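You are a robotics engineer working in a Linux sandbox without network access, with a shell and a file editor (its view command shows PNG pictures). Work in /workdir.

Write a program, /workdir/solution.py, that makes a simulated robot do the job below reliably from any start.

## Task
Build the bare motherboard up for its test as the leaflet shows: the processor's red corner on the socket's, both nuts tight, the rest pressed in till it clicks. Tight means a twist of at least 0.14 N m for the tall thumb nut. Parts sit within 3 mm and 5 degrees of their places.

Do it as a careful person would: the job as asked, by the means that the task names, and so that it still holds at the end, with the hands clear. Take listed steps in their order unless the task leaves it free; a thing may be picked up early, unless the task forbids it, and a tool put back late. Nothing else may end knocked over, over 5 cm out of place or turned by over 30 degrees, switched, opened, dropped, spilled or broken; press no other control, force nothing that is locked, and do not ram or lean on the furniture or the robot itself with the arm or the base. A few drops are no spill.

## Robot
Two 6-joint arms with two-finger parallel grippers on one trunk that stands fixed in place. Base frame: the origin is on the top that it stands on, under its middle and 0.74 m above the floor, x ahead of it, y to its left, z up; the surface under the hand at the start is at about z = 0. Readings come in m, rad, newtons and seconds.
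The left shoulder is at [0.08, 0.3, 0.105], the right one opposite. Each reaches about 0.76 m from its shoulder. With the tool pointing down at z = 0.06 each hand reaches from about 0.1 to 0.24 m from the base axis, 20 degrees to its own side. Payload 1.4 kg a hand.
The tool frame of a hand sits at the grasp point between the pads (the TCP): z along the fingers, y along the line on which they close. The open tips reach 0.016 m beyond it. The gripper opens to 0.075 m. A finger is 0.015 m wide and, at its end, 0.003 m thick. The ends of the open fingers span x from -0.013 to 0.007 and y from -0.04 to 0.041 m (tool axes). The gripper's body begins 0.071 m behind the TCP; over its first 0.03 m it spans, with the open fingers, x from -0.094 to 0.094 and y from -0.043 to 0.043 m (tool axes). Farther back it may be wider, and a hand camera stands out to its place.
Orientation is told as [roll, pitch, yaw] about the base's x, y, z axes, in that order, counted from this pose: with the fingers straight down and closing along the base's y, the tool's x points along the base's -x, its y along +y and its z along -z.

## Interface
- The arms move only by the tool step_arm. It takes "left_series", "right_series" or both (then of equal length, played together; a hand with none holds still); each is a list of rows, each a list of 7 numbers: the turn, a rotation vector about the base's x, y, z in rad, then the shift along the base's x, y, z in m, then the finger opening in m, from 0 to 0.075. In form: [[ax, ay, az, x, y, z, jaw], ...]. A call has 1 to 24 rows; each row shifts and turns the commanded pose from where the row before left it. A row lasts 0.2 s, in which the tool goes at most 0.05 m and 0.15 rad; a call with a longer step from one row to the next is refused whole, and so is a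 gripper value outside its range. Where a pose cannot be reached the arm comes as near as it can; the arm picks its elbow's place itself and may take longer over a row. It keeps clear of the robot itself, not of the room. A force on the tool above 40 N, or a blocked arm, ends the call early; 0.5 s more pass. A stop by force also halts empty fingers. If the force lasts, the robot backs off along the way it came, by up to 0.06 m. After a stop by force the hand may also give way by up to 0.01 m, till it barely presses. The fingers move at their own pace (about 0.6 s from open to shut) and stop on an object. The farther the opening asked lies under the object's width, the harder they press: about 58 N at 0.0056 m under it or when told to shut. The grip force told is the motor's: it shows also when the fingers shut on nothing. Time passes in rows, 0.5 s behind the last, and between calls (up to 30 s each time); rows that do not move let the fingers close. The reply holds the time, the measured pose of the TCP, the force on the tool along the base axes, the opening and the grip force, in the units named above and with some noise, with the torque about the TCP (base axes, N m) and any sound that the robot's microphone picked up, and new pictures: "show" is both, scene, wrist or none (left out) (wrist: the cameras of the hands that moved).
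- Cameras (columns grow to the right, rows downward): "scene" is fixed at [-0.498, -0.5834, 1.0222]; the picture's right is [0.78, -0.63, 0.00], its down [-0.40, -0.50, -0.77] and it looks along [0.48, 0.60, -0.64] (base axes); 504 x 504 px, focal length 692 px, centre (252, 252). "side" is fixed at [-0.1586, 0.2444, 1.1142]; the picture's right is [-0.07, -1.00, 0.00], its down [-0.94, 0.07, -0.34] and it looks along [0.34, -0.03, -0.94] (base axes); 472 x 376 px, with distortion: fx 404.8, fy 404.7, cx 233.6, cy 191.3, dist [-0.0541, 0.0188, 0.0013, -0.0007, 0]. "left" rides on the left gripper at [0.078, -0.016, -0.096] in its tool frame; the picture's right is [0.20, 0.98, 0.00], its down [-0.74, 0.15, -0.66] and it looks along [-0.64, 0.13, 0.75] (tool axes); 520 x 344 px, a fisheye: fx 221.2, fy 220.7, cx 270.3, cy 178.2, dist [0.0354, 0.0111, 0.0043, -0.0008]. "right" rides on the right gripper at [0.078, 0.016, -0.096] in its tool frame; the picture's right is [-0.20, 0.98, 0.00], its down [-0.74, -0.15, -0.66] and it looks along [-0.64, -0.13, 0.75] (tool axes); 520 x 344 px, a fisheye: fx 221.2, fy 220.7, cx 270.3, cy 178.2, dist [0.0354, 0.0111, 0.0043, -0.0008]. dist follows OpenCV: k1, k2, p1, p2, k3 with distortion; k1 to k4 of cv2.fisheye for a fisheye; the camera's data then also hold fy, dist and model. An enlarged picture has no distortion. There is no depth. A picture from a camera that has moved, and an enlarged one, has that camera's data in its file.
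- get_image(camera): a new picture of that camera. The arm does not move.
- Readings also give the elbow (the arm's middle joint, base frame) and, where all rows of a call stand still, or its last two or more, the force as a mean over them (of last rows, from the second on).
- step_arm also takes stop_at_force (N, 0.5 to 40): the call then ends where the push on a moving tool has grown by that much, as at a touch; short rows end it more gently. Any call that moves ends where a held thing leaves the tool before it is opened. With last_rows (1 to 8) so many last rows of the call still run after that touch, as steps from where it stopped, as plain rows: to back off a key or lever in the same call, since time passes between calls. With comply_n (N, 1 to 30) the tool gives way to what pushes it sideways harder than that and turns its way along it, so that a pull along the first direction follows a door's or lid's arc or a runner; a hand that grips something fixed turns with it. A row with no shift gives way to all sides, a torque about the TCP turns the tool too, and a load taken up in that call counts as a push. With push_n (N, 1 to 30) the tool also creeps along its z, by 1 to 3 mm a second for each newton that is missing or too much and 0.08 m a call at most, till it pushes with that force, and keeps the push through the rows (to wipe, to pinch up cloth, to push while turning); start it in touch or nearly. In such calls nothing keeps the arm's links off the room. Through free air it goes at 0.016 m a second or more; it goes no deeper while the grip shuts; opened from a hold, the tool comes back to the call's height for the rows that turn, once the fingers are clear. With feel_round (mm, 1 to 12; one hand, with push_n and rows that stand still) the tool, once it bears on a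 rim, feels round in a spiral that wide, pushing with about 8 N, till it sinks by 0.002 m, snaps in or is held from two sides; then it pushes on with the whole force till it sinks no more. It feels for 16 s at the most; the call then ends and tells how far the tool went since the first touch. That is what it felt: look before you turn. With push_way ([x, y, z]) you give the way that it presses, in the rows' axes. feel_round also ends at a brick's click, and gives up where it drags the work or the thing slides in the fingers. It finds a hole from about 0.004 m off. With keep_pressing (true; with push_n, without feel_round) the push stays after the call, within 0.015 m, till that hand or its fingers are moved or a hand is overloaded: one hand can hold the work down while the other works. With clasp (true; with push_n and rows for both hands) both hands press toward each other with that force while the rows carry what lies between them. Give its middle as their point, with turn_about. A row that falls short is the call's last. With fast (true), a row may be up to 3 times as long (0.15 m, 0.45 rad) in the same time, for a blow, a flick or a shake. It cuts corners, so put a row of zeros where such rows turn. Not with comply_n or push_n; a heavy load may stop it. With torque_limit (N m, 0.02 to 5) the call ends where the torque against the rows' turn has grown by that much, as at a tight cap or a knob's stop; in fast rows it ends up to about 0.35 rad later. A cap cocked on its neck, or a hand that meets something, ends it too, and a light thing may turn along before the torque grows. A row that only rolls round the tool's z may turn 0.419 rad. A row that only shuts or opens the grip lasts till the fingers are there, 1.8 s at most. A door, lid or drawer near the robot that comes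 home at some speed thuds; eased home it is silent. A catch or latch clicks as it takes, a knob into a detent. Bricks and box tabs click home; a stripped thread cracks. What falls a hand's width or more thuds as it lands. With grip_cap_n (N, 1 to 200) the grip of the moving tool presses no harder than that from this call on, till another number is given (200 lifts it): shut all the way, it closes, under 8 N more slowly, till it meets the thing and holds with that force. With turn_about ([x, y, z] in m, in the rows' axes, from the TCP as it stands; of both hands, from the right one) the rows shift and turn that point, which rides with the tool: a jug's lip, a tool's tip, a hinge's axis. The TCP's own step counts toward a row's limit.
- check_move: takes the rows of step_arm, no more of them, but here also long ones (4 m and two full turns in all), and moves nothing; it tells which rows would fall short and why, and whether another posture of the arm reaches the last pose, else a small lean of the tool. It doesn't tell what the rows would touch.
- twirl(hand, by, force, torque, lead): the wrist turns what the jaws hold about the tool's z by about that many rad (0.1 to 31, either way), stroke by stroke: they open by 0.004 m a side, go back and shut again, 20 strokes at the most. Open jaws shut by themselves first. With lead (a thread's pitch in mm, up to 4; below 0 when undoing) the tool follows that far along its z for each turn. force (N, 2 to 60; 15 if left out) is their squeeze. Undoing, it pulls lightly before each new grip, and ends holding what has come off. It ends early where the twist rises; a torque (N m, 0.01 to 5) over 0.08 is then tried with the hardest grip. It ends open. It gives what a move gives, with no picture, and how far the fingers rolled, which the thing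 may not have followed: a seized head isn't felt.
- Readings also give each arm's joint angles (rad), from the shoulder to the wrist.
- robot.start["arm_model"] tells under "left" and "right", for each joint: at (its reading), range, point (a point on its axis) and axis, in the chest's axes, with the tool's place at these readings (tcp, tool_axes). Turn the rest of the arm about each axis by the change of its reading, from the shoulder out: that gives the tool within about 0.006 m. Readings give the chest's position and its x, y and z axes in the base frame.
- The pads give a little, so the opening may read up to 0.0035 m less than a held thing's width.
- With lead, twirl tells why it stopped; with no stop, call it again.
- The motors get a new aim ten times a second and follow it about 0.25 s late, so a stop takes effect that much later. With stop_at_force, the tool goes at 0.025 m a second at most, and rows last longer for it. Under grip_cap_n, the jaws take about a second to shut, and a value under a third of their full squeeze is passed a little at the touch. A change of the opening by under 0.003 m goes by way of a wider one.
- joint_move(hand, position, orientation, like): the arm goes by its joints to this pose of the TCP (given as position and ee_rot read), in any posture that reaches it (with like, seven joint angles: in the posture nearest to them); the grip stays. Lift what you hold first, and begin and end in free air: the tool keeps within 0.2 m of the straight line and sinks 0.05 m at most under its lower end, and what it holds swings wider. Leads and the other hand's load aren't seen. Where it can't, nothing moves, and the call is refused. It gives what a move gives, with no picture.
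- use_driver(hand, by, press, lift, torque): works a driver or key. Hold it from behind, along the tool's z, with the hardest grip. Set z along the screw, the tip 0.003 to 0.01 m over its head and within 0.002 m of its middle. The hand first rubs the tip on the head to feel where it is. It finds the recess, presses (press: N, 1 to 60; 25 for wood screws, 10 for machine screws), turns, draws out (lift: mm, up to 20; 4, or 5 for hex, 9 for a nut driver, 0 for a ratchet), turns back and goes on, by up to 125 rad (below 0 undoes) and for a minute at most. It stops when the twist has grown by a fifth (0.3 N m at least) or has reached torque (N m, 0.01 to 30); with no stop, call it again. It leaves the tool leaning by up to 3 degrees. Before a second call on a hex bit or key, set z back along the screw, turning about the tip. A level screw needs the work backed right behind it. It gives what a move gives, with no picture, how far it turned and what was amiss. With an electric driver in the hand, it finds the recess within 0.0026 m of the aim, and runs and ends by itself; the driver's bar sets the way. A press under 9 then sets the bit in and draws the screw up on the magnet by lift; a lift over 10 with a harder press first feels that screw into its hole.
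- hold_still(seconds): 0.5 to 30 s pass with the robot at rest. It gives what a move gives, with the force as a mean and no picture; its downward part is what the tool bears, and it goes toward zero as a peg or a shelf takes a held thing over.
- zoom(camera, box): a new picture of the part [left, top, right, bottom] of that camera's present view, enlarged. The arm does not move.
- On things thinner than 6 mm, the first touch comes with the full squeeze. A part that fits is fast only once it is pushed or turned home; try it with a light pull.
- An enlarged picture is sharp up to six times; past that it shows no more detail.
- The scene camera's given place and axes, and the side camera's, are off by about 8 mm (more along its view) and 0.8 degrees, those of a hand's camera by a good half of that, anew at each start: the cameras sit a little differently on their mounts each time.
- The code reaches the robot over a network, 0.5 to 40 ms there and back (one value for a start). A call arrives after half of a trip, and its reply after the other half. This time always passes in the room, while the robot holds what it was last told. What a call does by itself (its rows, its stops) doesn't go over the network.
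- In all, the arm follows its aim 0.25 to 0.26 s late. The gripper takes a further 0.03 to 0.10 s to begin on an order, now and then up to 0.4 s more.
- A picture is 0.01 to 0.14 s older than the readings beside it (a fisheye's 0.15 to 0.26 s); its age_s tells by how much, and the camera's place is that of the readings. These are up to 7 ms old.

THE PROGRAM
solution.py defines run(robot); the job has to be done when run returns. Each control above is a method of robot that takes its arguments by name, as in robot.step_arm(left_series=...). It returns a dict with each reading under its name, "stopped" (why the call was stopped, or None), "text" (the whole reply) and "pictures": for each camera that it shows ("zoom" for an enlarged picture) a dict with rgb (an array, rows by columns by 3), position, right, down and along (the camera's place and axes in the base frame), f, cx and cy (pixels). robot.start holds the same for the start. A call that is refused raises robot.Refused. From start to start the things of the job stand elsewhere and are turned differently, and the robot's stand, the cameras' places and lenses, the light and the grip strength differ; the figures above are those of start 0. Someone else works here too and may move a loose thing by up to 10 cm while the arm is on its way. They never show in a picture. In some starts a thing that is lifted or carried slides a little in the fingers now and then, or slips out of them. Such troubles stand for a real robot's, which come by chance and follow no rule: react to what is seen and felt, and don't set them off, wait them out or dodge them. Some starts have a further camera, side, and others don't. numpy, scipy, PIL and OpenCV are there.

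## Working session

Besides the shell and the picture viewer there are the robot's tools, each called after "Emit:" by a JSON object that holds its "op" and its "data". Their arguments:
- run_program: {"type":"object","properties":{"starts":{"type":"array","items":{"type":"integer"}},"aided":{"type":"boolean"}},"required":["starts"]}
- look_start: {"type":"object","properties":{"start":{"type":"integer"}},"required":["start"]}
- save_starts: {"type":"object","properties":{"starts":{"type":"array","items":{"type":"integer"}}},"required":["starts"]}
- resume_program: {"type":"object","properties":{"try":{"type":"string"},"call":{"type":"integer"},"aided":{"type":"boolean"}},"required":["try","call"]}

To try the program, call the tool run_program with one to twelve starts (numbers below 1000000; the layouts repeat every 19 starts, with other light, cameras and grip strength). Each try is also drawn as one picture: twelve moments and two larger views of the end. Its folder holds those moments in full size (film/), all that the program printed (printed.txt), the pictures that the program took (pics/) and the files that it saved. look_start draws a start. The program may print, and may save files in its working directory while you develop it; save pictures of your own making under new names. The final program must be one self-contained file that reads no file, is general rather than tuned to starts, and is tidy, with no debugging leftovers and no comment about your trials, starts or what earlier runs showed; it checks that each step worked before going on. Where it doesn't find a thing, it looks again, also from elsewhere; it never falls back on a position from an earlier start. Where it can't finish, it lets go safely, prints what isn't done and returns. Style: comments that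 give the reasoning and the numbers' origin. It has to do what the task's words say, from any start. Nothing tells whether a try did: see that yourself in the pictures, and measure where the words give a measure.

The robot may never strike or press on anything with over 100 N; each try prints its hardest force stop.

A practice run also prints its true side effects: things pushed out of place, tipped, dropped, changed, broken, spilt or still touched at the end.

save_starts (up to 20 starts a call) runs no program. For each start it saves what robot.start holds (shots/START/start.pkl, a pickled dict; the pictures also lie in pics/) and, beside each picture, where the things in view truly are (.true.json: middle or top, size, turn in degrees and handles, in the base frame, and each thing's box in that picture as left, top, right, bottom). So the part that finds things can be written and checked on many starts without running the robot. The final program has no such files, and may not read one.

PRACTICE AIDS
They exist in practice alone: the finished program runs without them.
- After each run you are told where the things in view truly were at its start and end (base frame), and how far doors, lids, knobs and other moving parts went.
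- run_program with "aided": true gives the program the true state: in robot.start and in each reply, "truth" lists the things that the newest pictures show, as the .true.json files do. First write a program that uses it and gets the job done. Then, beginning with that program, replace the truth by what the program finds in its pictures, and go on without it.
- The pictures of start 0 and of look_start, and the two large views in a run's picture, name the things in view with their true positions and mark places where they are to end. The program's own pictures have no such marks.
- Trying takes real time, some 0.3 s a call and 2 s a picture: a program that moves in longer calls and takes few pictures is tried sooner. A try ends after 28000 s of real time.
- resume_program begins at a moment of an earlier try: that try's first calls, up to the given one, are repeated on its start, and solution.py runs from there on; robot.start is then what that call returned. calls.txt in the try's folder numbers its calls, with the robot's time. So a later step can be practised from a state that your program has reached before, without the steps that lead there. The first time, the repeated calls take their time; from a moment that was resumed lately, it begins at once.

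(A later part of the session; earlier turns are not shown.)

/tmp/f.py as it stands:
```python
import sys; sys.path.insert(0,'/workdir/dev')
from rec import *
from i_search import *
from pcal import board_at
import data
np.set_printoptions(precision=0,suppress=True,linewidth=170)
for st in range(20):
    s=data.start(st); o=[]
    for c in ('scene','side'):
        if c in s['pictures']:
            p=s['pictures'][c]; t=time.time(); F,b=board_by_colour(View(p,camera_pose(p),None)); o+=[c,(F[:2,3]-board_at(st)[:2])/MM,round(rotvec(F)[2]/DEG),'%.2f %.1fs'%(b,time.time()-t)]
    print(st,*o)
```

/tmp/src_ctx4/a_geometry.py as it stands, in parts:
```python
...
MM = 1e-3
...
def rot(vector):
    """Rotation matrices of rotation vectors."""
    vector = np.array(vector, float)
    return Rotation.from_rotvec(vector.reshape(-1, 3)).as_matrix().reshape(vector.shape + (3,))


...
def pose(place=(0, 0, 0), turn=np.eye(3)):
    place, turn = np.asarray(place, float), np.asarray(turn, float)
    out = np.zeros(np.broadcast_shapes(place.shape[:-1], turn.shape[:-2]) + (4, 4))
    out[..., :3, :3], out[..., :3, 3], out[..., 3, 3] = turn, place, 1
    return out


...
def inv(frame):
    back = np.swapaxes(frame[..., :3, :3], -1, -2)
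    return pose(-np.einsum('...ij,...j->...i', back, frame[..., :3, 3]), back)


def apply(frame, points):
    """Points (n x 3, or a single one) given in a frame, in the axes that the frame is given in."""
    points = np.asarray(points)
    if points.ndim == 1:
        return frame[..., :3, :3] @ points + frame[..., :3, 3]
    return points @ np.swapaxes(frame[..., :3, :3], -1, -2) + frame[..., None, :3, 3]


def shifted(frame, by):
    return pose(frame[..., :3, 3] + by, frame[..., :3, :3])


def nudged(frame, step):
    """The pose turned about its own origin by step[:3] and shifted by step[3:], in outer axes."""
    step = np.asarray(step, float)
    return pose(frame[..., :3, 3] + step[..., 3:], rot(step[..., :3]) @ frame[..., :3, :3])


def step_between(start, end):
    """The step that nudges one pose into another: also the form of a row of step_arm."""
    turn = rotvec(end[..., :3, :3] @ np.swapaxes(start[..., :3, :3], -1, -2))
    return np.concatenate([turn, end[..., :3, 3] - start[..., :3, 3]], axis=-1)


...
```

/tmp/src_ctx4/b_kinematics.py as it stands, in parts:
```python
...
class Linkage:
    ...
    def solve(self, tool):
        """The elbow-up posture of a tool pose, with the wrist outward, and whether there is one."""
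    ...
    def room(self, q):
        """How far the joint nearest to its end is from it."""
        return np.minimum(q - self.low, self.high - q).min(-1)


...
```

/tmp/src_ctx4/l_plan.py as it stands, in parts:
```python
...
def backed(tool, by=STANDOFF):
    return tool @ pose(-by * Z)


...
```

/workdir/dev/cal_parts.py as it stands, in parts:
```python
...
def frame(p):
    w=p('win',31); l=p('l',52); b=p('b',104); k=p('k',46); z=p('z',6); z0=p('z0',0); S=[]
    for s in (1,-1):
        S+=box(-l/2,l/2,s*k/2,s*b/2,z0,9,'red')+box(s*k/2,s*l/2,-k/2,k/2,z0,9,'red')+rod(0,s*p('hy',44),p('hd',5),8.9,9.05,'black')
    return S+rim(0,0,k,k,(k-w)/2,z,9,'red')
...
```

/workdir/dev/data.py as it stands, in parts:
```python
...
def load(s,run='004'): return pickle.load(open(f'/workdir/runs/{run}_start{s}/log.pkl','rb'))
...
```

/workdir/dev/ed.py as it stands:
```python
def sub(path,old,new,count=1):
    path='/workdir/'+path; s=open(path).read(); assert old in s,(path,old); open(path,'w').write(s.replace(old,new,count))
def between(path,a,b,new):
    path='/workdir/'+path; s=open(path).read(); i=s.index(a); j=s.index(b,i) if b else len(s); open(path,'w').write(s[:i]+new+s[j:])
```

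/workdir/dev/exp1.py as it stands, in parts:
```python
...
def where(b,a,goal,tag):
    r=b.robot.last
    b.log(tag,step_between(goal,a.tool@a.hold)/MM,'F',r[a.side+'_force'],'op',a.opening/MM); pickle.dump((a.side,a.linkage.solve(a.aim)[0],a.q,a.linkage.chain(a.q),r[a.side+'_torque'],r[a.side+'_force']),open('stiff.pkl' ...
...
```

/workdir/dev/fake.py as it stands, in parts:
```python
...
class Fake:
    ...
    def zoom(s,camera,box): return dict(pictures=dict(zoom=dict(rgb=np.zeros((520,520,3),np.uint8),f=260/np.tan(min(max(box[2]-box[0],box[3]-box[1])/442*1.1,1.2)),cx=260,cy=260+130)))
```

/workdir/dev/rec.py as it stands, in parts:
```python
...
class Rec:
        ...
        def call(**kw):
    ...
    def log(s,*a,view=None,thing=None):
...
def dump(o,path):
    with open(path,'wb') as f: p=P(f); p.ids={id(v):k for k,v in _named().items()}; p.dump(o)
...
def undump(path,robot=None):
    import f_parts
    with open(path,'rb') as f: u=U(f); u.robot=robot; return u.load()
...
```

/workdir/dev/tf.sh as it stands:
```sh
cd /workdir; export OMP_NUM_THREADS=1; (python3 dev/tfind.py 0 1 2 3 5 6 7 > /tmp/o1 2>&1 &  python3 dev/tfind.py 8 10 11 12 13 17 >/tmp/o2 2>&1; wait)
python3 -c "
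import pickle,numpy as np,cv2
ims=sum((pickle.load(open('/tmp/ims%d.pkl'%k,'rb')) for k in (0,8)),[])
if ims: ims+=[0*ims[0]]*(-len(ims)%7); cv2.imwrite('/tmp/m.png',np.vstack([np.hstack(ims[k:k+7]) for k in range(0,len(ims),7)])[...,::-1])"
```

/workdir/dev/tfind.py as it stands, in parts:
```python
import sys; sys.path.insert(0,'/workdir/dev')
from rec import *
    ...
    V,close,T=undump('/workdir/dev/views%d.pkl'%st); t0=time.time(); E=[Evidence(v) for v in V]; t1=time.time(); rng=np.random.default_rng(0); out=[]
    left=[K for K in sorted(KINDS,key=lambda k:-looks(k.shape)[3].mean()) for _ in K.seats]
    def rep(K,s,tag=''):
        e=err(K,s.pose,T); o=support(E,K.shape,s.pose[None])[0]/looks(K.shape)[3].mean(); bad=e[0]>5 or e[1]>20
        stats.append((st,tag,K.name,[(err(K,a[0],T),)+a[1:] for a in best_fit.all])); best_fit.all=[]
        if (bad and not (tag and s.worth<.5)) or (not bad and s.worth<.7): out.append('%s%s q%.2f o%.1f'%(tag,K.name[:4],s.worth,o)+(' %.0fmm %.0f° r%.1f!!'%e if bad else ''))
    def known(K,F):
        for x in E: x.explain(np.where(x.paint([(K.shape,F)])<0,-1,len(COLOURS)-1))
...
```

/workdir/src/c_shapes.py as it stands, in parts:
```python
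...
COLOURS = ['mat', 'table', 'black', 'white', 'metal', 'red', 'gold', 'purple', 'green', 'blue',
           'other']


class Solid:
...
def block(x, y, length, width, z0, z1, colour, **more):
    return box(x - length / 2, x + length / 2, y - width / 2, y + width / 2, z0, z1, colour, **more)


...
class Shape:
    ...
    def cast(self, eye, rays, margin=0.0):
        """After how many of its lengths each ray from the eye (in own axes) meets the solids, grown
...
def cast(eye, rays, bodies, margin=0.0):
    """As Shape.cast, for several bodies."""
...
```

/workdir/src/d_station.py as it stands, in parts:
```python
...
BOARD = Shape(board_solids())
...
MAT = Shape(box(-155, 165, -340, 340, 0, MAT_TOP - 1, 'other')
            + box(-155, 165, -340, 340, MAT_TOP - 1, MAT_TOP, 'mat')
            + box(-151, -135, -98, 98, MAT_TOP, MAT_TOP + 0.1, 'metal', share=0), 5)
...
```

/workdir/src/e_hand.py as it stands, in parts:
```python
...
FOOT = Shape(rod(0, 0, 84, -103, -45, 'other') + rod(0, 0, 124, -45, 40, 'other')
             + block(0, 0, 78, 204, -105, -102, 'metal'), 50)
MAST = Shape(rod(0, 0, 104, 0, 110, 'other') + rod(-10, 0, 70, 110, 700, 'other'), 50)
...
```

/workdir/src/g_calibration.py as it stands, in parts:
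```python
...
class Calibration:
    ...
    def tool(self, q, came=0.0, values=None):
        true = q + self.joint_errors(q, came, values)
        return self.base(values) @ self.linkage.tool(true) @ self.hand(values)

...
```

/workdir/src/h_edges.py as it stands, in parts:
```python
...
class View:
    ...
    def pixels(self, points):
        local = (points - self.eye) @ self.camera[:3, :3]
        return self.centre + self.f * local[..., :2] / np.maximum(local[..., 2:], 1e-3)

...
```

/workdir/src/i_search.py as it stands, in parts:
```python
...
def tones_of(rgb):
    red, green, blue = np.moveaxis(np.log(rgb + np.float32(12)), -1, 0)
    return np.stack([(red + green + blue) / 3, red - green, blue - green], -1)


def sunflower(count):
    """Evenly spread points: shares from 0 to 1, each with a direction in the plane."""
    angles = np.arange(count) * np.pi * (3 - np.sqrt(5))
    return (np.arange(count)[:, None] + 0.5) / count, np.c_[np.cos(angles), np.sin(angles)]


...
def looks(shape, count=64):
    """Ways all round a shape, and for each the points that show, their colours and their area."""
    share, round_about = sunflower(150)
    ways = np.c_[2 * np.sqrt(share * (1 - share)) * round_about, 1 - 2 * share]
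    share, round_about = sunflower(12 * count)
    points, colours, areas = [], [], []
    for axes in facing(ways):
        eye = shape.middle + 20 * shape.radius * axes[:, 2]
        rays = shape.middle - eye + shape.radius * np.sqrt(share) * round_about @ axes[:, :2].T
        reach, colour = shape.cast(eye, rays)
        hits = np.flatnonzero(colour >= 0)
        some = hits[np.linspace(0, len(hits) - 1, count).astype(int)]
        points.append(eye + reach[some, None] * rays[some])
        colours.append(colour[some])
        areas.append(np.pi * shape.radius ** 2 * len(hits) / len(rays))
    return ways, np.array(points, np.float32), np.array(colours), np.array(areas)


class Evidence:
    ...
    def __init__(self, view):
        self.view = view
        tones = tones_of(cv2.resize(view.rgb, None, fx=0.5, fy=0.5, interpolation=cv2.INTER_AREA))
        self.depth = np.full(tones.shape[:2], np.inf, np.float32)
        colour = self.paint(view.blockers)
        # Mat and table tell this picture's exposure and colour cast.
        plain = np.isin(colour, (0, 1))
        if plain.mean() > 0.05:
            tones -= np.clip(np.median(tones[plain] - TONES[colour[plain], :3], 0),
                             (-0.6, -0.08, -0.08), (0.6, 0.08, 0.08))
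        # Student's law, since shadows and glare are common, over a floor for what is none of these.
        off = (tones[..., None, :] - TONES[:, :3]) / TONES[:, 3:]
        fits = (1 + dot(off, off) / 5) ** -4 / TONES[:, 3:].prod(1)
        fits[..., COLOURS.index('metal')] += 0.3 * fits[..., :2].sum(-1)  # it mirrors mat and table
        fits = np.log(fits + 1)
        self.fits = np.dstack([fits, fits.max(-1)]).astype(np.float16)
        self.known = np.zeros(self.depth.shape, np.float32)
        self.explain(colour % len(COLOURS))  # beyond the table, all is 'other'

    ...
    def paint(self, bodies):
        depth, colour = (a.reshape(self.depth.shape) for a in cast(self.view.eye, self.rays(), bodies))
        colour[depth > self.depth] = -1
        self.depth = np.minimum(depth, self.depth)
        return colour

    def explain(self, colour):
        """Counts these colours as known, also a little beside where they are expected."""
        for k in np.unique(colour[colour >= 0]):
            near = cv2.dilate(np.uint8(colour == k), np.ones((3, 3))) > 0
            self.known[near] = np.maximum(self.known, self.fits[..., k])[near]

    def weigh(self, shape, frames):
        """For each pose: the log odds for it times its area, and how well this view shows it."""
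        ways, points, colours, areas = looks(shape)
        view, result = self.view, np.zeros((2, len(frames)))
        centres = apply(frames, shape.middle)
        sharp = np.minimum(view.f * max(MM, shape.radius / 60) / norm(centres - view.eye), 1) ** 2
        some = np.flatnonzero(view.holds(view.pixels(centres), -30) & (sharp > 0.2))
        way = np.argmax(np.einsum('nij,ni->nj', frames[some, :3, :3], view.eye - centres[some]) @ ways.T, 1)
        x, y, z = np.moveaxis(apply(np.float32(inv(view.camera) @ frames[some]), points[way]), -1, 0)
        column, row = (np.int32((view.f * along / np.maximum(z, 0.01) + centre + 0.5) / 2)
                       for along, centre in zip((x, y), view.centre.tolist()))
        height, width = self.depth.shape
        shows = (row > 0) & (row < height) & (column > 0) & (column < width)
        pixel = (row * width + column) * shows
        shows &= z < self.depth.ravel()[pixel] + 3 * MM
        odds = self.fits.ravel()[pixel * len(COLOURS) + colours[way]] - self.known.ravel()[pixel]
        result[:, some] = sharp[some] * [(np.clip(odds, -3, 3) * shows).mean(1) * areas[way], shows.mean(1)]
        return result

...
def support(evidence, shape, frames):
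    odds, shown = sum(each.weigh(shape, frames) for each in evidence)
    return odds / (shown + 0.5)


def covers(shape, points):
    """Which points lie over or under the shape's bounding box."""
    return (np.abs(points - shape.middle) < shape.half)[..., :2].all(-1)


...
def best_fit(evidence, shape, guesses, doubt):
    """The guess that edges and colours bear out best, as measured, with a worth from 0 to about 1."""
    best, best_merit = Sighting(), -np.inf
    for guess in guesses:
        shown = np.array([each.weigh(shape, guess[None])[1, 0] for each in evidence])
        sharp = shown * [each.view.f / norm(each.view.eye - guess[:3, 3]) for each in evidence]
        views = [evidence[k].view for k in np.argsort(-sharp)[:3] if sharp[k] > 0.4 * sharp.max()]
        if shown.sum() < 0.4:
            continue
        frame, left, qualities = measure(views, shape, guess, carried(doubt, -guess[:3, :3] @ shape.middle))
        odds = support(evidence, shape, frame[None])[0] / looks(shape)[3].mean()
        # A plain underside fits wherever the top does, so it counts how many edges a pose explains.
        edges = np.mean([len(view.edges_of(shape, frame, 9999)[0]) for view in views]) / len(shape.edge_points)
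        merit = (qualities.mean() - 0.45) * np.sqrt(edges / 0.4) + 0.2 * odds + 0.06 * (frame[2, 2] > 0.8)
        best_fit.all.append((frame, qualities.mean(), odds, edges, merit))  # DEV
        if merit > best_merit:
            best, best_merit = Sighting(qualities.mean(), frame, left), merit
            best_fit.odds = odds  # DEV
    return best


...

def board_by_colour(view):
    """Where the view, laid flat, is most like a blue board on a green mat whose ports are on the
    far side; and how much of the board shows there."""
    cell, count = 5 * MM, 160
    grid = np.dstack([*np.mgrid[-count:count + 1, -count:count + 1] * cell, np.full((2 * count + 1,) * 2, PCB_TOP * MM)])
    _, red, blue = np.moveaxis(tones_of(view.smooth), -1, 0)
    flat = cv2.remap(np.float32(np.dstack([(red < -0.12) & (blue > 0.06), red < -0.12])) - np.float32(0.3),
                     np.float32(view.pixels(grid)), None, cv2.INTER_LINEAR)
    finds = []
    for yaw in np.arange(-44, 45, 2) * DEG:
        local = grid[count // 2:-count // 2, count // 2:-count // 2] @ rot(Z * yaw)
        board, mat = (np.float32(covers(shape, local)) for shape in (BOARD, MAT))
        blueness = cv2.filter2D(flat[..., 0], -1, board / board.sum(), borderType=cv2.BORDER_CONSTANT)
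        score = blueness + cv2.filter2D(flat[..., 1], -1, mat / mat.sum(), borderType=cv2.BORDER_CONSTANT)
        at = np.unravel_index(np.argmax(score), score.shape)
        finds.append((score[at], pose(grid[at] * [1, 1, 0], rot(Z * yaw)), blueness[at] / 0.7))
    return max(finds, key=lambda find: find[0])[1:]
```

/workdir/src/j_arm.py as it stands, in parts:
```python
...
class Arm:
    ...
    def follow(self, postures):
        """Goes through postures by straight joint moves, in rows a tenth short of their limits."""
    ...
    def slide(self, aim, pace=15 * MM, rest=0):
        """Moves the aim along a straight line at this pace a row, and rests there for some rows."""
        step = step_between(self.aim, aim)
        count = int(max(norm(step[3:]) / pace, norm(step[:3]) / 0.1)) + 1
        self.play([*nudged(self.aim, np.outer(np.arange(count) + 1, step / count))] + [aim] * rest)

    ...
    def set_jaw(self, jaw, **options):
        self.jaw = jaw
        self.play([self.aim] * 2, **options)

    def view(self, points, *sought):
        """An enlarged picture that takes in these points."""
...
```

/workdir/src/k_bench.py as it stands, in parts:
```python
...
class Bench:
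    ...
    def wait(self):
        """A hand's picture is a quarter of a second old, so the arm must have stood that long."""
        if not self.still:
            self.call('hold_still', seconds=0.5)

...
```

View /tmp/m2.png

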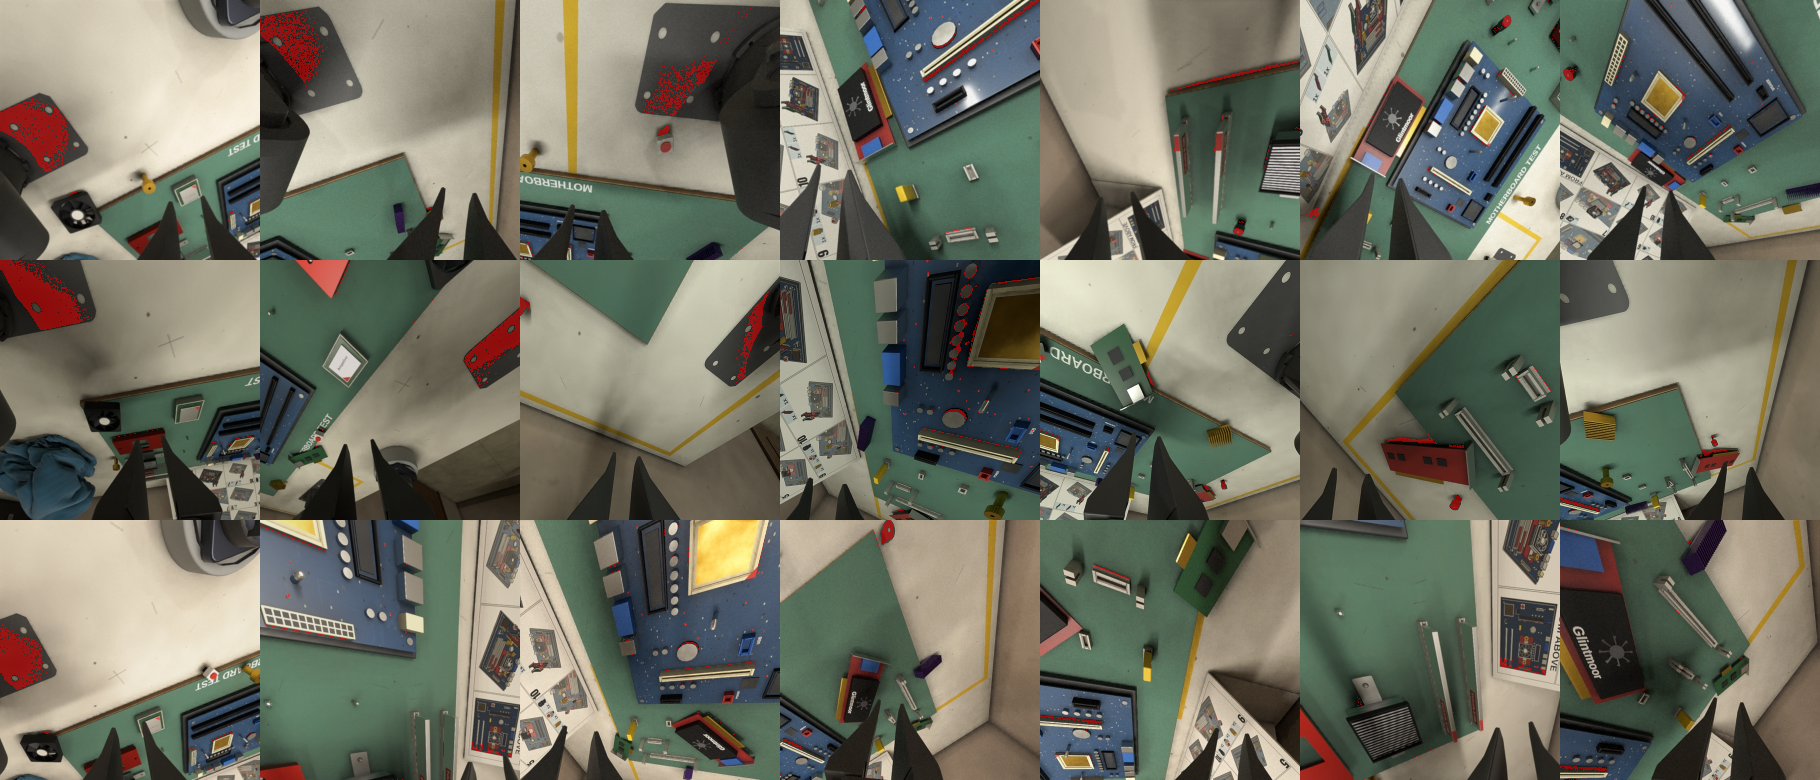

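```bash
cd /workdir; export OMP_NUM_THREADS=1
cat > /tmp/e.py <<'E'
import sys; sys.path.insert(0,'/workdir/dev')
from ed import *
S='src/i_search.py'
sub('src/e_hand.py',"block(0, 0, 78, 204, -105, -102, 'metal')","block(0, 0, 80, 208, -105, -102, 'other')")
sub(S,'''"""Ways all round a shape, and for each the points that show, their colours and their area."""''',
'''"""Ways all round a shape, and for each some points that show, their colours and the area.
    Small marks tell most, so a rare colour gets more points than its share."""''')
sub(S,"sunflower(12 * count)","sunflower(16 * count)")
sub(S,"""        some = hits[np.linspace(0, len(hits) - 1, count).astype(int)]
""","""        hits = hits[np.argsort(colour[hits], kind='stable')]
        weights = np.cumsum(np.maximum(np.bincount(colour[hits]) / len(hits), 0.02)[colour[hits]] ** -0.5)
        some = hits[np.searchsorted(weights, (np.arange(count) + 0.5) / count * weights[-1])]
""")
sub(S,"""        fits = np.log(fits + 1)
""","""        fits[..., COLOURS.index('white')] += 0.8 * fits[..., 1]  # and this is much like the table
        fits = np.log(fits + 1)
""")
between(S,'    def weigh','        ways, points','''    def weigh(self, shape, frames):
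        """For each pose: the log odds of its colours against what is known, times its area; their
        log odds against the colours that fit best; and how well this view shows it."""
''')
sub(S,"np.zeros((2, len(frames)))","np.zeros((3, len(frames)))")
between(S,"        odds = self.fits.ravel()","        return result","""        own, best = (self.fits.ravel()[pixel * len(COLOURS) + k] for k in (colours[way], OTHER))
        odds, likeness = ((np.clip(own - against, -3, 3, dtype=np.float32) * shows).mean(1)
                          for against in (self.known.ravel()[pixel], best))
        result[:, some] = sharp[some] * [odds * areas[way], likeness, shows.mean(1)]
""")
sub(S,"odds, shown = sum(","odds, _, shown = sum(")
sub(S,"guess[None])[1, 0]","guess[None])[2, 0]")
sub(S,"""        odds = support(evidence, shape, frame[None])[0] / looks(shape)[3].mean()
""","""        _, likeness, shown = sum(each.weigh(shape, frame[None])[:, 0] for each in evidence)
        likeness /= shown + 0.01
""")
sub(S,"0.2 * odds + 0.06","0.3 * likeness + 0.06"); sub(S,"qualities.mean(), odds, edges","qualities.mean(), likeness, edges"); sub(S,"best_fit.odds = odds","best_fit.odds = likeness")
sub(S,"self.explain(colour % len(COLOURS))  # beyond the table, all is 'other'","self.explain(np.where(colour < 0, OTHER, colour))")
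sub(S,'    def weigh','''    def pass_over(self, shape, frame):
        self.explain(np.where(self.paint([(shape, frame)]) < 0, -1, OTHER))

    def weigh''')
sub('src/c_shapes.py',"""           'other']
""","""           'other']
OTHER = COLOURS.index('other')
""")
between(S,'def board_by_colour',None,'''def board_by_colour(view):
    """Where the view, laid flat, is most like a blue board in the middle of a green mat, with its
    ports on the far side; and how much of the mat shows there."""
    cell, count = 5 * MM, 160
    grid = np.dstack([*np.mgrid[-count:count + 1, -count:count + 1] * cell, np.full((2 * count + 1,) * 2, 22 * MM)])
    tones = tones_of(view.smooth)
    # The brightest things are white, which tells the colour cast.
    tones -= np.median(tones[tones[..., 0] >= np.percentile(tones[..., 0], 90)], 0)
    teal, blue = tones[..., 1] < -0.14, tones[..., 2] > 0.1
    flat = cv2.remap(np.float32(np.dstack([teal & blue, teal & ~blue])) - np.float32(0.2),
                     np.float32(view.pixels(grid)), None, cv2.INTER_LINEAR)
    finds = []
    for yaw in np.arange(-44, 45, 2) * DEG:
        local = grid[count // 2:-count // 2, count // 2:-count // 2] @ rot(Z * yaw)
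        board, mat = (np.float32(covers(shape, local)) for shape in (BOARD, MAT))
        score = sum(cv2.filter2D(flat[..., k], -1, pattern, borderType=cv2.BORDER_CONSTANT)
                    for k, pattern in enumerate((2 * board, mat - 2 * board))) / mat.sum()
        at = np.unravel_index(np.argmax(score), score.shape)
        finds.append((pose(grid[at] * [1, 1, 0], rot(Z * yaw)), score[at]))
    return max(finds, key=lambda find: find[1])
''')
sub('dev/tfind.py',"key=lambda k:-looks(k.shape)[3].mean())","key=lambda k:(k is BUTTON,-looks(k.shape)[3].mean()))")
sub('dev/tfind.py',"o=support(E,K.shape,s.pose[None])[0]/looks(K.shape)[3].mean();","w=sum(x.weigh(K.shape,s.pose[None])[:,0] for x in E); o=w[1]/w[2];")
sub('dev/tfind.py',"(not bad and s.worth<.7)","(not bad and (s.worth<.7 or o<-1))")
E
python3 /tmp/e.py; bash dev/tf.sh; cat /tmp/o1 /tmp/o2; python3 /tmp/f.py
```

```text
0 2 8 Hproc q0.91 o-1.1
1 2 10 Hproc q0.93 o-1.1; star q0.75 o-0.4 5mm 30° r0.8!!
2 2 9 Hproc q0.85 o-1.1; squa q0.88 o-0.2 2mm 179° r0.7!!
3 2 8 Hproc q0.89 o-1.3; Hmemo q0.89 o-1.1; star q0.93 o-0.5 1mm 90° r0.9!!
5 2 13 Hproc q0.95 o-1.2; cool q0.72 o-0.7 1mm 90° r0.9!!
6 2 11 Hproc q0.93 o-1.1; netw q0.88 o-1.1; long q0.68 o-0.7 1mm 180° r0.6!!; star q0.81 o-0.5 1mm 89° r0.8!!
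7 2 11 Hproc q0.91 o-1.4
8 2 13 
10 2 8 Hproc q0.92 o-1.1; netw q0.93 o-1.3
11 2 9 Hproc q0.93 o-1.2
12 2 25 Hproc q0.87 o-1.1; squa q0.80 o0.0 304mm 129° r0.8!!; thum q0.48 o-0.3 699mm 98° r0.9!!; buzz q0.74 o-0.7 1mm 45° r0.7!!
13 2 8 Hproc q0.89 o-1.4; fan q0.89 o-0.4 1mm 179° r0.8!!
17 2 11 long q0.80 o-0.1 27mm 122° r0.9!!
0 scene [  0. -10.] 0 0.55 0.5s side [  0. -10.] 0 0.43 0.5s
1 scene [-10.  -5.] 0 0.59 0.5s side [  45. -385.] 10 0.47 0.5s
2 scene [ 5. 20.] 0 0.68 0.5s side [  40. -395.] 10 0.46 0.5s
3 scene [  0. -10.] 0 0.67 0.5s side [-15. -30.] 0 0.37 0.5s
4 scene [-10.  10.] 0 0.65 0.5s side [  55. -425.] 18 0.38 0.5s
5 scene [10.  0.] 0 0.55 0.5s side [  25. -420.] 4 0.46 0.5s
6 scene [ 0. 40.] 0 0.52 0.5s side [10.  0.] 0 0.45 0.5s
7 scene [-15.   0.] 0 0.43 0.5s side [-25.  -5.] 0 0.33 0.5s
8 scene [ -5. -20.] 0 0.55 0.5s side [10. 25.] 0 0.38 0.5s
9 scene [  5. -10.] 0 0.52 0.5s side [   0. -385.] 0 0.41 0.5s
10 scene [ 5. 20.] 0 0.59 0.5s side [ -5. -15.] 0 0.43 0.5s
11 scene [25.  5.] 0 0.58 0.5s side [   0. -420.] 0 0.43 0.5s
12 scene [0. 0.] 0 0.46 0.5s side [ 0. 10.] -4 0.38 0.5s
13 scene [-10.   0.] 0 0.54 0.5s side [  10. -480.] 4 0.43 0.5s
14 scene [-30.   0.] 0 0.60 0.5s side [20. 15.] 0 0.52 0.5s
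15 scene [  5. -10.] 0 0.62 0.5s side [-10.  10.] 0 0.44 0.5s
16 scene [-15. -10.] 0 0.50 0.5s side [  20. -455.] 4 0.41 0.4s
17 scene [20. 15.] 0 0.61 0.5s side [-10. -25.] 0 0.37 0.4s
18 scene [ 0. 10.] 0 0.46 0.5s side [-5. 10.] 0 0.31 0.5s
19 scene [10.  0.] 0 0.61 0.4s side [   5. -385.] 0 0.45 0.4s
```

View /tmp/m.png

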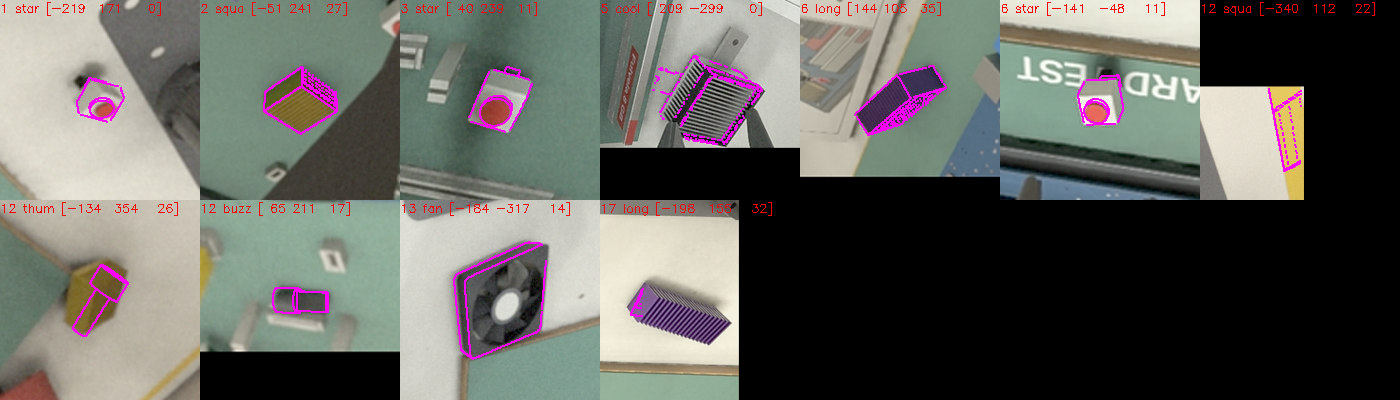

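```bash
cd /workdir; export OMP_NUM_THREADS=1; cat > /tmp/g.py <<'E'
import sys; sys.path.insert(0,'/workdir/dev')
from rec import *
S=sum((pickle.load(open('/tmp/stats%d.pkl'%k,'rb')) for k in (0,8)),[])
for st,n in ((12,'square'),(2,'square'),(5,'cool'),(6,'long'),(3,'start'),(13,'fan')):
    for s in S:
        if s[0]==st and s[2].startswith(n) and not s[1]:
            print(st,n,' | '.join('%.0fmm %.0f° q%.2f l%.2f e%.2f m%.2f'%(a[0][:2]+a[1:]) for a in sorted(s[3],key=lambda a:-a[-1])[:3]+[min(s[3],key=lambda a:a[0][0]+a[0][1])]))
import collections
print(collections.Counter(n for st in (0,1,12,17) for n,v in undump('/workdir/dev/views%d.pkl'%st)[1]))
E
python3 /tmp/g.py
```

```text
12 square 2mm 1° q0.77 l-0.16 e0.59 m0.40 | 1mm 3° q0.74 l-0.17 e0.59 m0.36 | 304mm 129° q0.80 l0.00 e0.33 m0.32 | 2mm 1° q0.77 l-0.16 e0.59 m0.40
2 square 2mm 179° q0.88 l-0.24 e0.34 m0.32 | 1mm 2° q0.71 l-0.30 e0.50 m0.26 | 1mm 178° q0.73 l-0.25 e0.40 m0.21 | 1mm 2° q0.71 l-0.30 e0.50 m0.26
5 cool 1mm 90° q0.72 l-0.70 e0.38 m0.12 | 1mm 14° q0.71 l-1.09 e0.40 m-0.01 | 11mm 83° q0.57 l-1.15 e0.41 m-0.17 | 1mm 14° q0.71 l-1.09 e0.40 m-0.01
6 long 2mm 0° q0.60 l-0.59 e0.60 m0.07 | 0mm 1° q0.60 l-0.59 e0.59 m0.06 | 1mm 180° q0.68 l-0.72 e0.50 m0.04 | 0mm 1° q0.60 l-0.59 e0.59 m0.06
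3 start 1mm 90° q0.93 l-0.46 e0.33 m0.35 | 1mm 3° q0.95 l-0.57 e0.32 m0.34 | 1mm 3° q0.95 l-0.57 e0.32 m0.34
13 fan 1mm 179° q0.89 l-0.35 e0.23 m0.23 | 2mm 12° q0.60 l-0.26 e0.37 m0.13 | 9mm 156° q0.49 l-0.50 e0.26 m-0.12 | 2mm 12° q0.60 l-0.26 e0.37 m0.13
Counter({'thumb nut': 6, 'processor': 4, 'socket frame': 4, 'cooler': 4, 'fan': 3, 'memory stick': 2, 'long heat sink': 1, 'square heat sink': 1, 'boot stick': 1, 'start button': 1, 'buzzer': 1, 'graphics card': 1, 'network card': 1})
```

```bash
cd /workdir; cat dev/collect3.py | head -40; cat dev/mont.py; ls runs/006_start4 runs/006_start4/pics runs/006_start14/pics | head -50
```

```text
from collect import *
def run(robot):
    c=C(robot); rng=np.random.default_rng(c.st); st=c.st; pics=[]
    down=np.diag([-1.,1,-1])
    if st%19==7:
        k='left'; L=c.L[k]; log=[]
        cmd=pose([.4,.3,.12],down)*1; cmd=read_pose(c.r,k)
        def send(qs,tag):
            nonlocal cmd
            T=np.concatenate([[cmd],L.tool(np.array(qs))]); rows=[list(map(float,x))+[.03] for x in step_between(T[:-1],T[1:])]
            c.r=robot.step_arm(left_series=rows); cmd=T[-1]
            log.append(dict(tag=tag,cmd=qs[-1],q=c.q(k),j=c.r['left_joint angles'],f=c.r['left_force'],t=c.r['left_torque'],time=c.r['time_s']))
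        q=c.q(k)
        for p,yaw in (([.3,.33,.09],0),([.42,.1,.1],-1.)):
            q1=L.posture(pose(p,rot(Z*yaw)@down))[0]; send(list(q+(q1-q)*np.linspace(0,1,14)[1:,None]),'go'); q=q1; send([q],'still'); send([q]*3,'still')
            for i in range(45):
                q=q1+(q-q1)*.85+rng.normal(size=6)*rng.choice([.003,.008,.015]); send([q],'step')
            for i in range(16):
                q=q+np.array([1,-1,1,-1,1,1])*.002*(1 if i<8 else -1); send([q],'ramp')
            for i in range(8):
                s=rng.choice([-1,1],6); q=q1; send([q+s*.02]*2,'off'); send([q+s*.016*a for a in (-1,.85,-.7,.6,-.5,.4,-.3,0)],'dither')
        pickle.dump(log,open('log.pkl','wb')); return
    def do(rows,**kw):
        c.r=robot.step_arm(right_series=rows,**kw); pics.append(robot.zoom(camera='right',box=[120,30,400,310])['pictures']['zoom']['rgb'])
    o=.075
    if st==4:
        do([[0,0,0,0,0,.06,o]],fast=True); do([[0,-.25,0,0,0,.07,o]],fast=True)
    if st==23:
        do([[0,0,0,0,0,.01,o]]*4); do([[0,0,.12,0,0,0,o]]*5+[[0,0,-.12,0,0,0,o]]*10+[[0,0,.12,0,0,0,o]]*5,turn_about=[0,-.04,0]); do([[0,-.1,0,0,0,.04,o]]*2)
    if st==42:
        do([[0,0,0,0,0,.01,o]]*4); do([[0,0,0,0,-.009,0,j] for j in (.056,.038,.02,.004,.004)]); do([[0,-.1,0,0,0,.04,.004]]*2)
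    if st in (14,15,61):
        do([[0,0,0,0,0,.01,o]]*4); do([[0,-.05,0,0,0,.02,o]]*4)
    if st in (33,80):
        do([[0,-.03,0,.01,0,.005,o]]*4); do([[0,-.05,0,0,0,.025,o]]*4)
    pickle.dump(pics,open('log.pkl','wb'))
import sys
from PIL import Image
def mont(files,out,cols=2,scale=1.0):
    ims=[Image.open(f).convert('RGB') if isinstance(f,str) else Image.fromarray(f) for f in files]
    ims=[i.resize((int(i.width*scale),int(i.height*scale)),Image.LANCZOS) for i in ims]
    w=max(i.width for i in ims);h=max(i.height for i in ims)
    rows=(len(ims)+cols-1)//cols
    M=Image.new('RGB',(w*cols,h*rows))
    for k,i in enumerate(ims): M.paste(i,((k%cols)*w,(k//cols)*h))
    M.save(out)
if __name__=='__main__':
    mont(sys.argv[4:],sys.argv[1],int(sys.argv[2]),float(sys.argv[3]))
runs/006_start14/pics:
000_left.json
000_left.png
000_right.json
000_right.png
000_scene.json
000_scene.png
000_side.json
000_side.png
002_zoom.json
002_zoom.png
004_zoom.json
004_zoom.png

runs/006_start4:
calls.txt
film
film.png
log.pkl
pics
printed.txt
solution.py

runs/006_start4/pics:
000_left.json
000_left.png
000_right.json
000_right.png
000_scene.json
000_scene.png
000_side.json
000_side.png
002_zoom.json
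002_zoom.png
004_zoom.json
004_zoom.png
```

```bash
cd /workdir; ls runs/006_start14/film; python3 dev/mont.py /tmp/m.png 4 0.9 runs/006_start14/pics/000_right.png runs/006_start14/pics/002_zoom.png runs/006_start14/pics/004_zoom.png $(ls runs/006_start14/film/* | tail -1) runs/006_start4/pics/000_side.png runs/006_start4/pics/004_zoom.png runs/006_start15/pics/004_zoom.png $(ls runs/006_start4/film/* | tail -2|head -1)
```

```text
00_0s.png
01_0s.png
02_0s.png
03_0s.png
04_0s.png
05_0s.png
06_2s.png
07_2s.png
08_2s.png
09_2s.png
10_2s.png
11_2s.png
```

View /tmp/m.png

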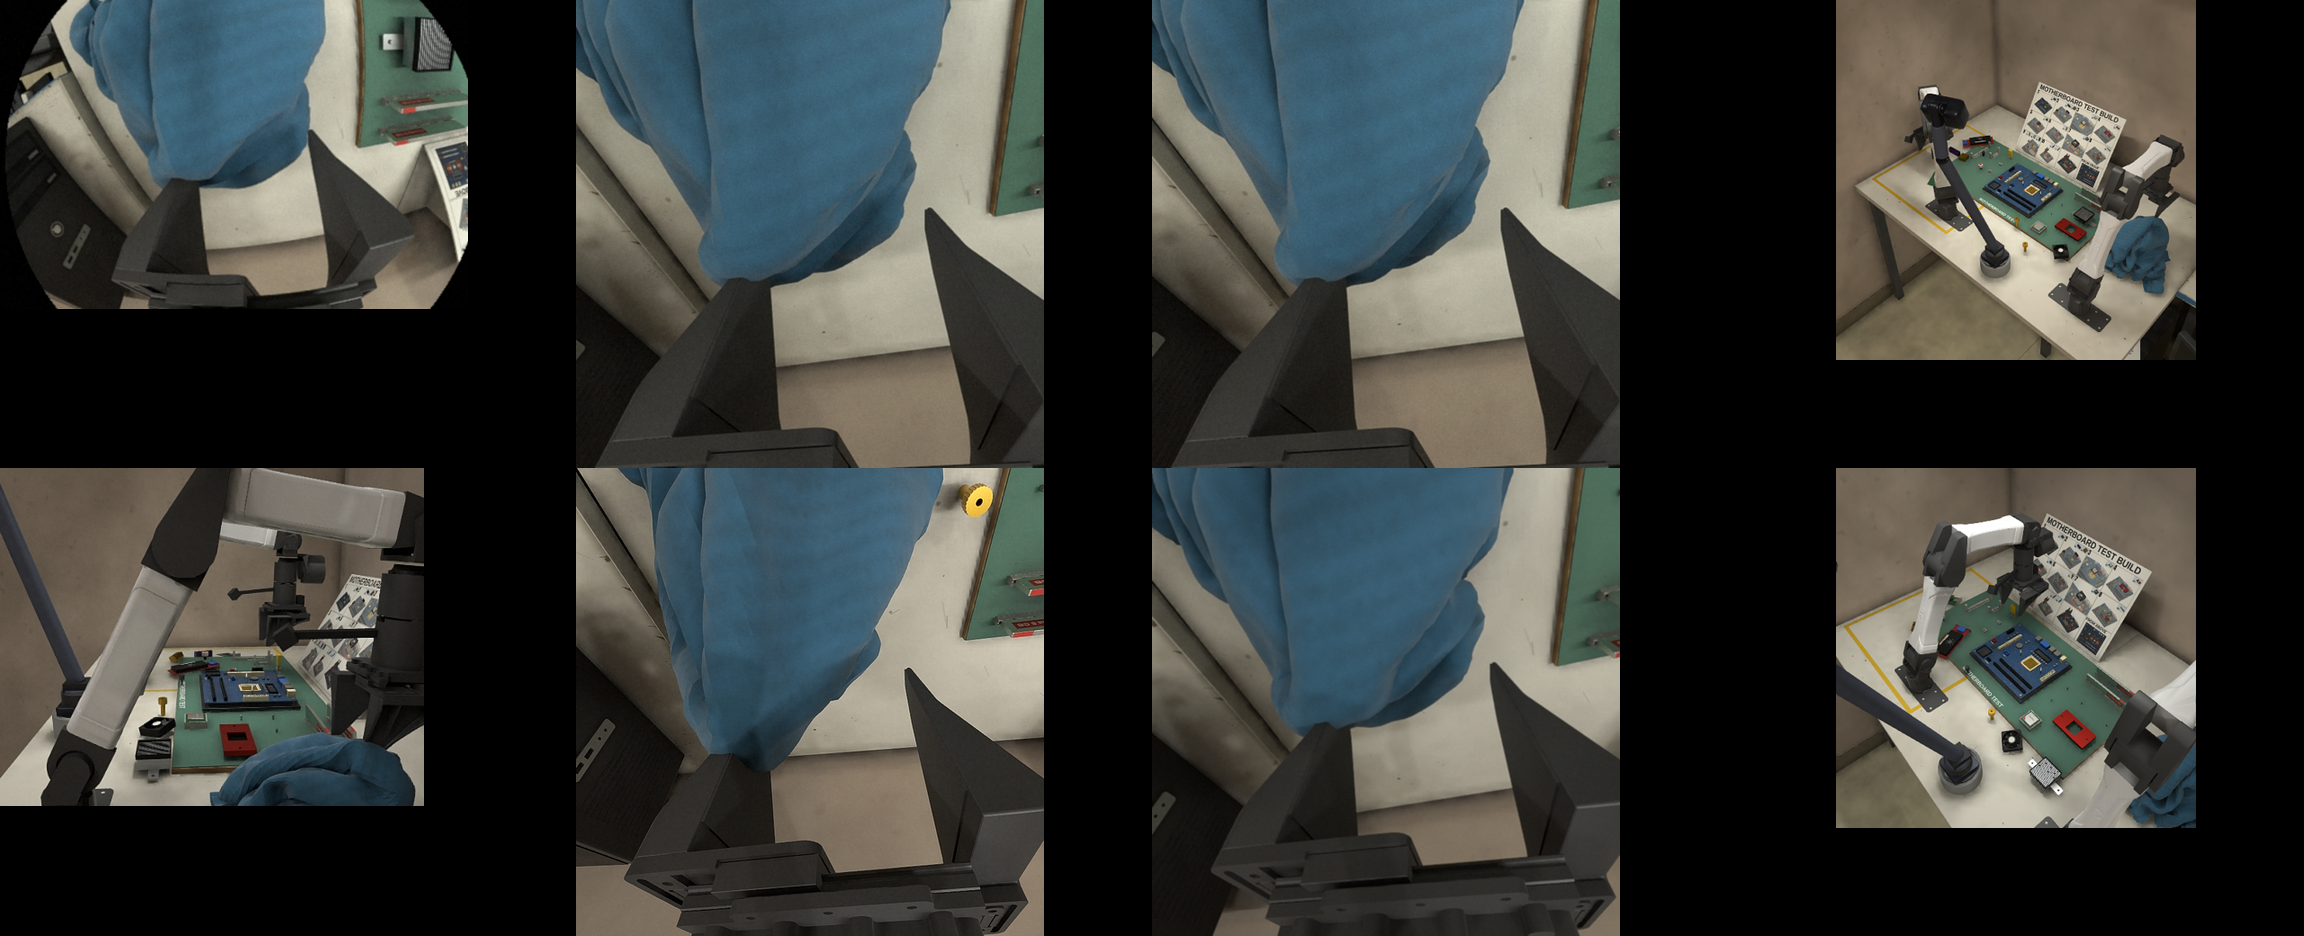

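```bash
cd /workdir; export OMP_NUM_THREADS=1; cat > dev/exp4.py <<'E'
import os; os.environ['OMP_NUM_THREADS']='1'
from rec import *
from m_handle import *
def mapping(robot,b,a):
    rng=np.random.default_rng(len(a.side)); L=a.linkage; out=[]
    b.arms[1].slide(shifted(b.arms[1].aim,.03*Z))
    for x in b.arms: x.follow([Arm.RESTING])
    q0=L.solve(a.aim)[0]; t0=time.time()
    while len(out)<N and time.time()-t0<600:
        ang=rng.uniform(-1.5,1.5); r=rng.uniform(.03,.16); mast=rng.random()<.25
        p=np.r_[(np.zeros(2) if mast else L.foot[:2])+r*np.array([np.cos(ang),np.sin(ang)]),rng.uniform(.02,.15)]
        T=pose(p,rot(rng.normal(size=3)*[.35,.35,0])@rot(Z*rng.uniform(-3.2,3.2))@np.diag([-1.,1,-1])); q,ok=L.solve(T)
        if not ok or L.room(q)<.03: continue
        jaw=rng.choice([.02,.06]); n=1
        Ts=np.concatenate([[a.aim],L.tool(np.linspace(q0,q,5)[1:])])
        rows=[[*map(float,s),float(jaw)] for s in step_between(Ts[:-1],Ts[1:])]
        try: r=robot._r.check_move(**{a.side+'_series':rows})
        except robot.Refused as e: continue
        out.append((q,jaw,r['text'].split('\ntruth')[0][:400]))
    pickle.dump((a.side,out),open('map.pkl','wb'))
N=1500
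def run(robot):
    st=int(os.getcwd().split('start')[-1].split('_')[0]); robot=Rec(robot); b=Bench(robot); b.log=robot.log; L,R=b.arms; pics=[]
    if st in (11,13): return mapping(robot,b,b.arms[st==13])
    def pic(tag):
        b.wait(); im=cv2.resize(robot.zoom(camera='right',box=[120,30,400,310])['pictures']['zoom']['rgb'],(260,260)); cv2.putText(im,tag,(2,250),0,.6,(255,255,0),2); pics.append(im)
        b.log(tag,R.read[:3,3]/MM,robot.last['right_force'],[np.array(t['centre'])/MM for t in getattr(robot,'truth',[]) if 'shirt' in t['name']]); cv2.imwrite('strip.png',np.hstack(pics)[...,::-1])
    A=R.aim; tip=pose((0,-.039,0)); o=.075
    def at(turn,shift): return nudged(A@tip,np.r_[turn,shift])@inv(tip)
    def shake(row,n=4):
        row=np.array(row,float); b.call('step_arm',right_series=[[*map(float,s*row),o] for s in (1,-1)*n],fast=True)
    if st==4:
        R.slide(at([0,-.5,0],[-.04,0,.19]),.04); pic('19')
        R.slide(at([0,-.75,0],[-.04,0,.27]),.04); pic('27')
        R.slide(at([0,-1,0],[-.04,0,.35]),.04); pic('35')
        shake([0,0,0,0,0,-.1]); pic('shake')
        R.slide(at([0,-.3,0],[0,0,.08]),.03); pic('back')
    if st==14:
        R.slide(at([0,-.4,0],[0,0,.13]),.04); shake([0,0,0,0,0,-.1]); pic('z')
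        shake([0,0,0,0,.07,0]); pic('y'); shake([0,0,0,-.07,0,0]); pic('x'); shake([0,0,.44,0,0,0]); pic('roll')
    if st==15:
        R.slide(at([0,0,0],[0,0,.045]),.04); R.slide(at([0,0,1.8],[-.03,0,.045]),.04); pic('tw+')
        R.slide(at([0,0,0],[-.03,0,.045]),.04); R.slide(at([0,0,-1.8],[-.03,0,.045]),.04); pic('tw-'); R.slide(at([0,0,0],[0,0,.045]),.04); R.slide(at([0,-.4,0],[0,0,.13]),.04); pic('up')
        for k in range(2): R.set_jaw(0); R.set_jaw(o)
        pic('shut')
    if st==23:
        R.slide(at([0,-1.3,0],[0.03,0,.02]),.04); R.slide(at([0,-1.3,0],[0.03,0,.14]),.04); pic('y-')
        R.slide(at([0,-1.3,0],[-.1,0,.14]),.04); pic('back'); R.slide(at([0,0,0],[0,0,.04]),.04)
        R.slide(at([0,.5,0],[-.06,0,.02]),.04); R.slide(at([0,0,0],[.07,0,.02]),.04);  pic('y+')
    if st==34:
        R.slide(at([1.1,0,0],[0,0,.03]),.04); R.slide(at([1.1,0,0],[0,0,.14]),.04); pic('x+'); R.slide(at([0,0,0],[0,0,.04]),.04)
        R.slide(at([-1.1,0,0],[0,0,.03]),.04); R.slide(at([-1.1,0,0],[0,0,.14]),.04); pic('x-'); R.slide(at([0,0,0],[0,0,.04]),.04)
        R.slide(at([0,0,0],[0,0,-.075]),.03); R.slide(at([0,-.4,0],[0,0,.13]),.04); pic('dip')
    if st==33:
        R.slide(at([0,-.4,0],[0,0,.12]),.04); p=apply(R.read,np.array([0,-.039,.016]))+[-.02,.005,-.035]; d=p-L.linkage.foot
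        Ts=pose(p,rot(Z*np.arctan2(d[1],d[0]))@rot(np.outer(-np.arange(.6,1.7,.05),Y))@np.diag([-1.,1,-1])); q,ok=L.linkage.solve(Ts); k=np.argmax(ok*L.linkage.room(q)); T=Ts[k]; b.log(k,q[k],ok[k],L.linkage.room(q[k]))
        L.follow([Arm.RESTING,np.r_[q[k,0],Arm.RESTING[1:3],.5,0,0],L.linkage.solve(backed(T,.15))[0]]); L.slide(T,.03); pic('at'); L.set_jaw(0)
        for k in range(5):
            try: R.slide(nudged(R.aim,[0,-.06,0,0,0,.025]),.0125)
            except Trouble as e: b.log(e); pic('stop'); break
            pic('pull%d'%k)
        L.slide(shifted(L.aim,-.08*Z),.03); L.set_jaw(o); L.slide(backed(shifted(L.aim,.05*Z),.15),.03); pic('end')
E
cat solution.py; sed -i 's/exp3/exp4/' solution.py; cat > /tmp/t4.py <<'E'
import sys,os; sys.path.insert(0,'/workdir/dev')
import exp4
from fake import *
Fake.check_move=lambda s,**k:dict(text='every row is in reach')
exp4.N=5
for st in (11,4,14,15,23,34,33):
    os.makedirs('/tmp/f_start%s'%st,exist_ok=True); os.chdir('/tmp/f_start%s'%st); exp4.run(Fake(st%19)); print(st,open('log.txt').read()[:200])
E
python3 /tmp/t4.py
```

```text
import sys; sys.path.insert(0,'/workdir/dev')
from exp3 import run
11 Traceback (most recent call last):
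  File "/tmp/t4.py", line 7, in <module>
    os.makedirs('/tmp/f_start%s'%st,exist_ok=True); os.chdir('/tmp/f_start%s'%st); exp4.run(Fake(st%19)); print(st,open('log.txt').read()[:200])
                                                                                   ~~~~~~~~^^^^^^^^^^^^^
  File "/workdir/dev/exp4.py", line 36, in run
    shake([0,0,0,0,0,-.1]); pic('shake')
    ~~~~~^^^^^^^^^^^^^^^^^
  File "/workdir/dev/exp4.py", line 31, in shake
    row=np.array(row,float); b.call('step_arm',right_series=[[*map(float,s*row),o] for s in (1,-1)*n],fast=True)
                             ~~~~~~^^^^^^^^^^^^^^^^^^^^^^^^^^^^^^^^^^^^^^^^^^^^^^^^^^^^^^^^^^^^^^^^^^^^^^^^^^^^^
  File "/workdir/src/k_bench.py", line 37, in call
    reply = getattr(self.robot, control)(**arguments)
  File "/workdir/dev/rec.py", line 11, in call
    try: r=fn(**kw)
           ~~^^^^^^
  File "/workdir/dev/fake.py", line 18, in step_arm
    if norm(row[:3])>.15 or norm(row[3:6])>.05: raise s.Refused('row too long %s'%row)
                                                ^^^^^^^^^^^^^^^^^^^^^^^^^^^^^^^^^^^^^^
fake.Fake.Refused: row too long [0.0, 0.0, 0.0, 0.0, 0.0, -0.1, 0.075]
```

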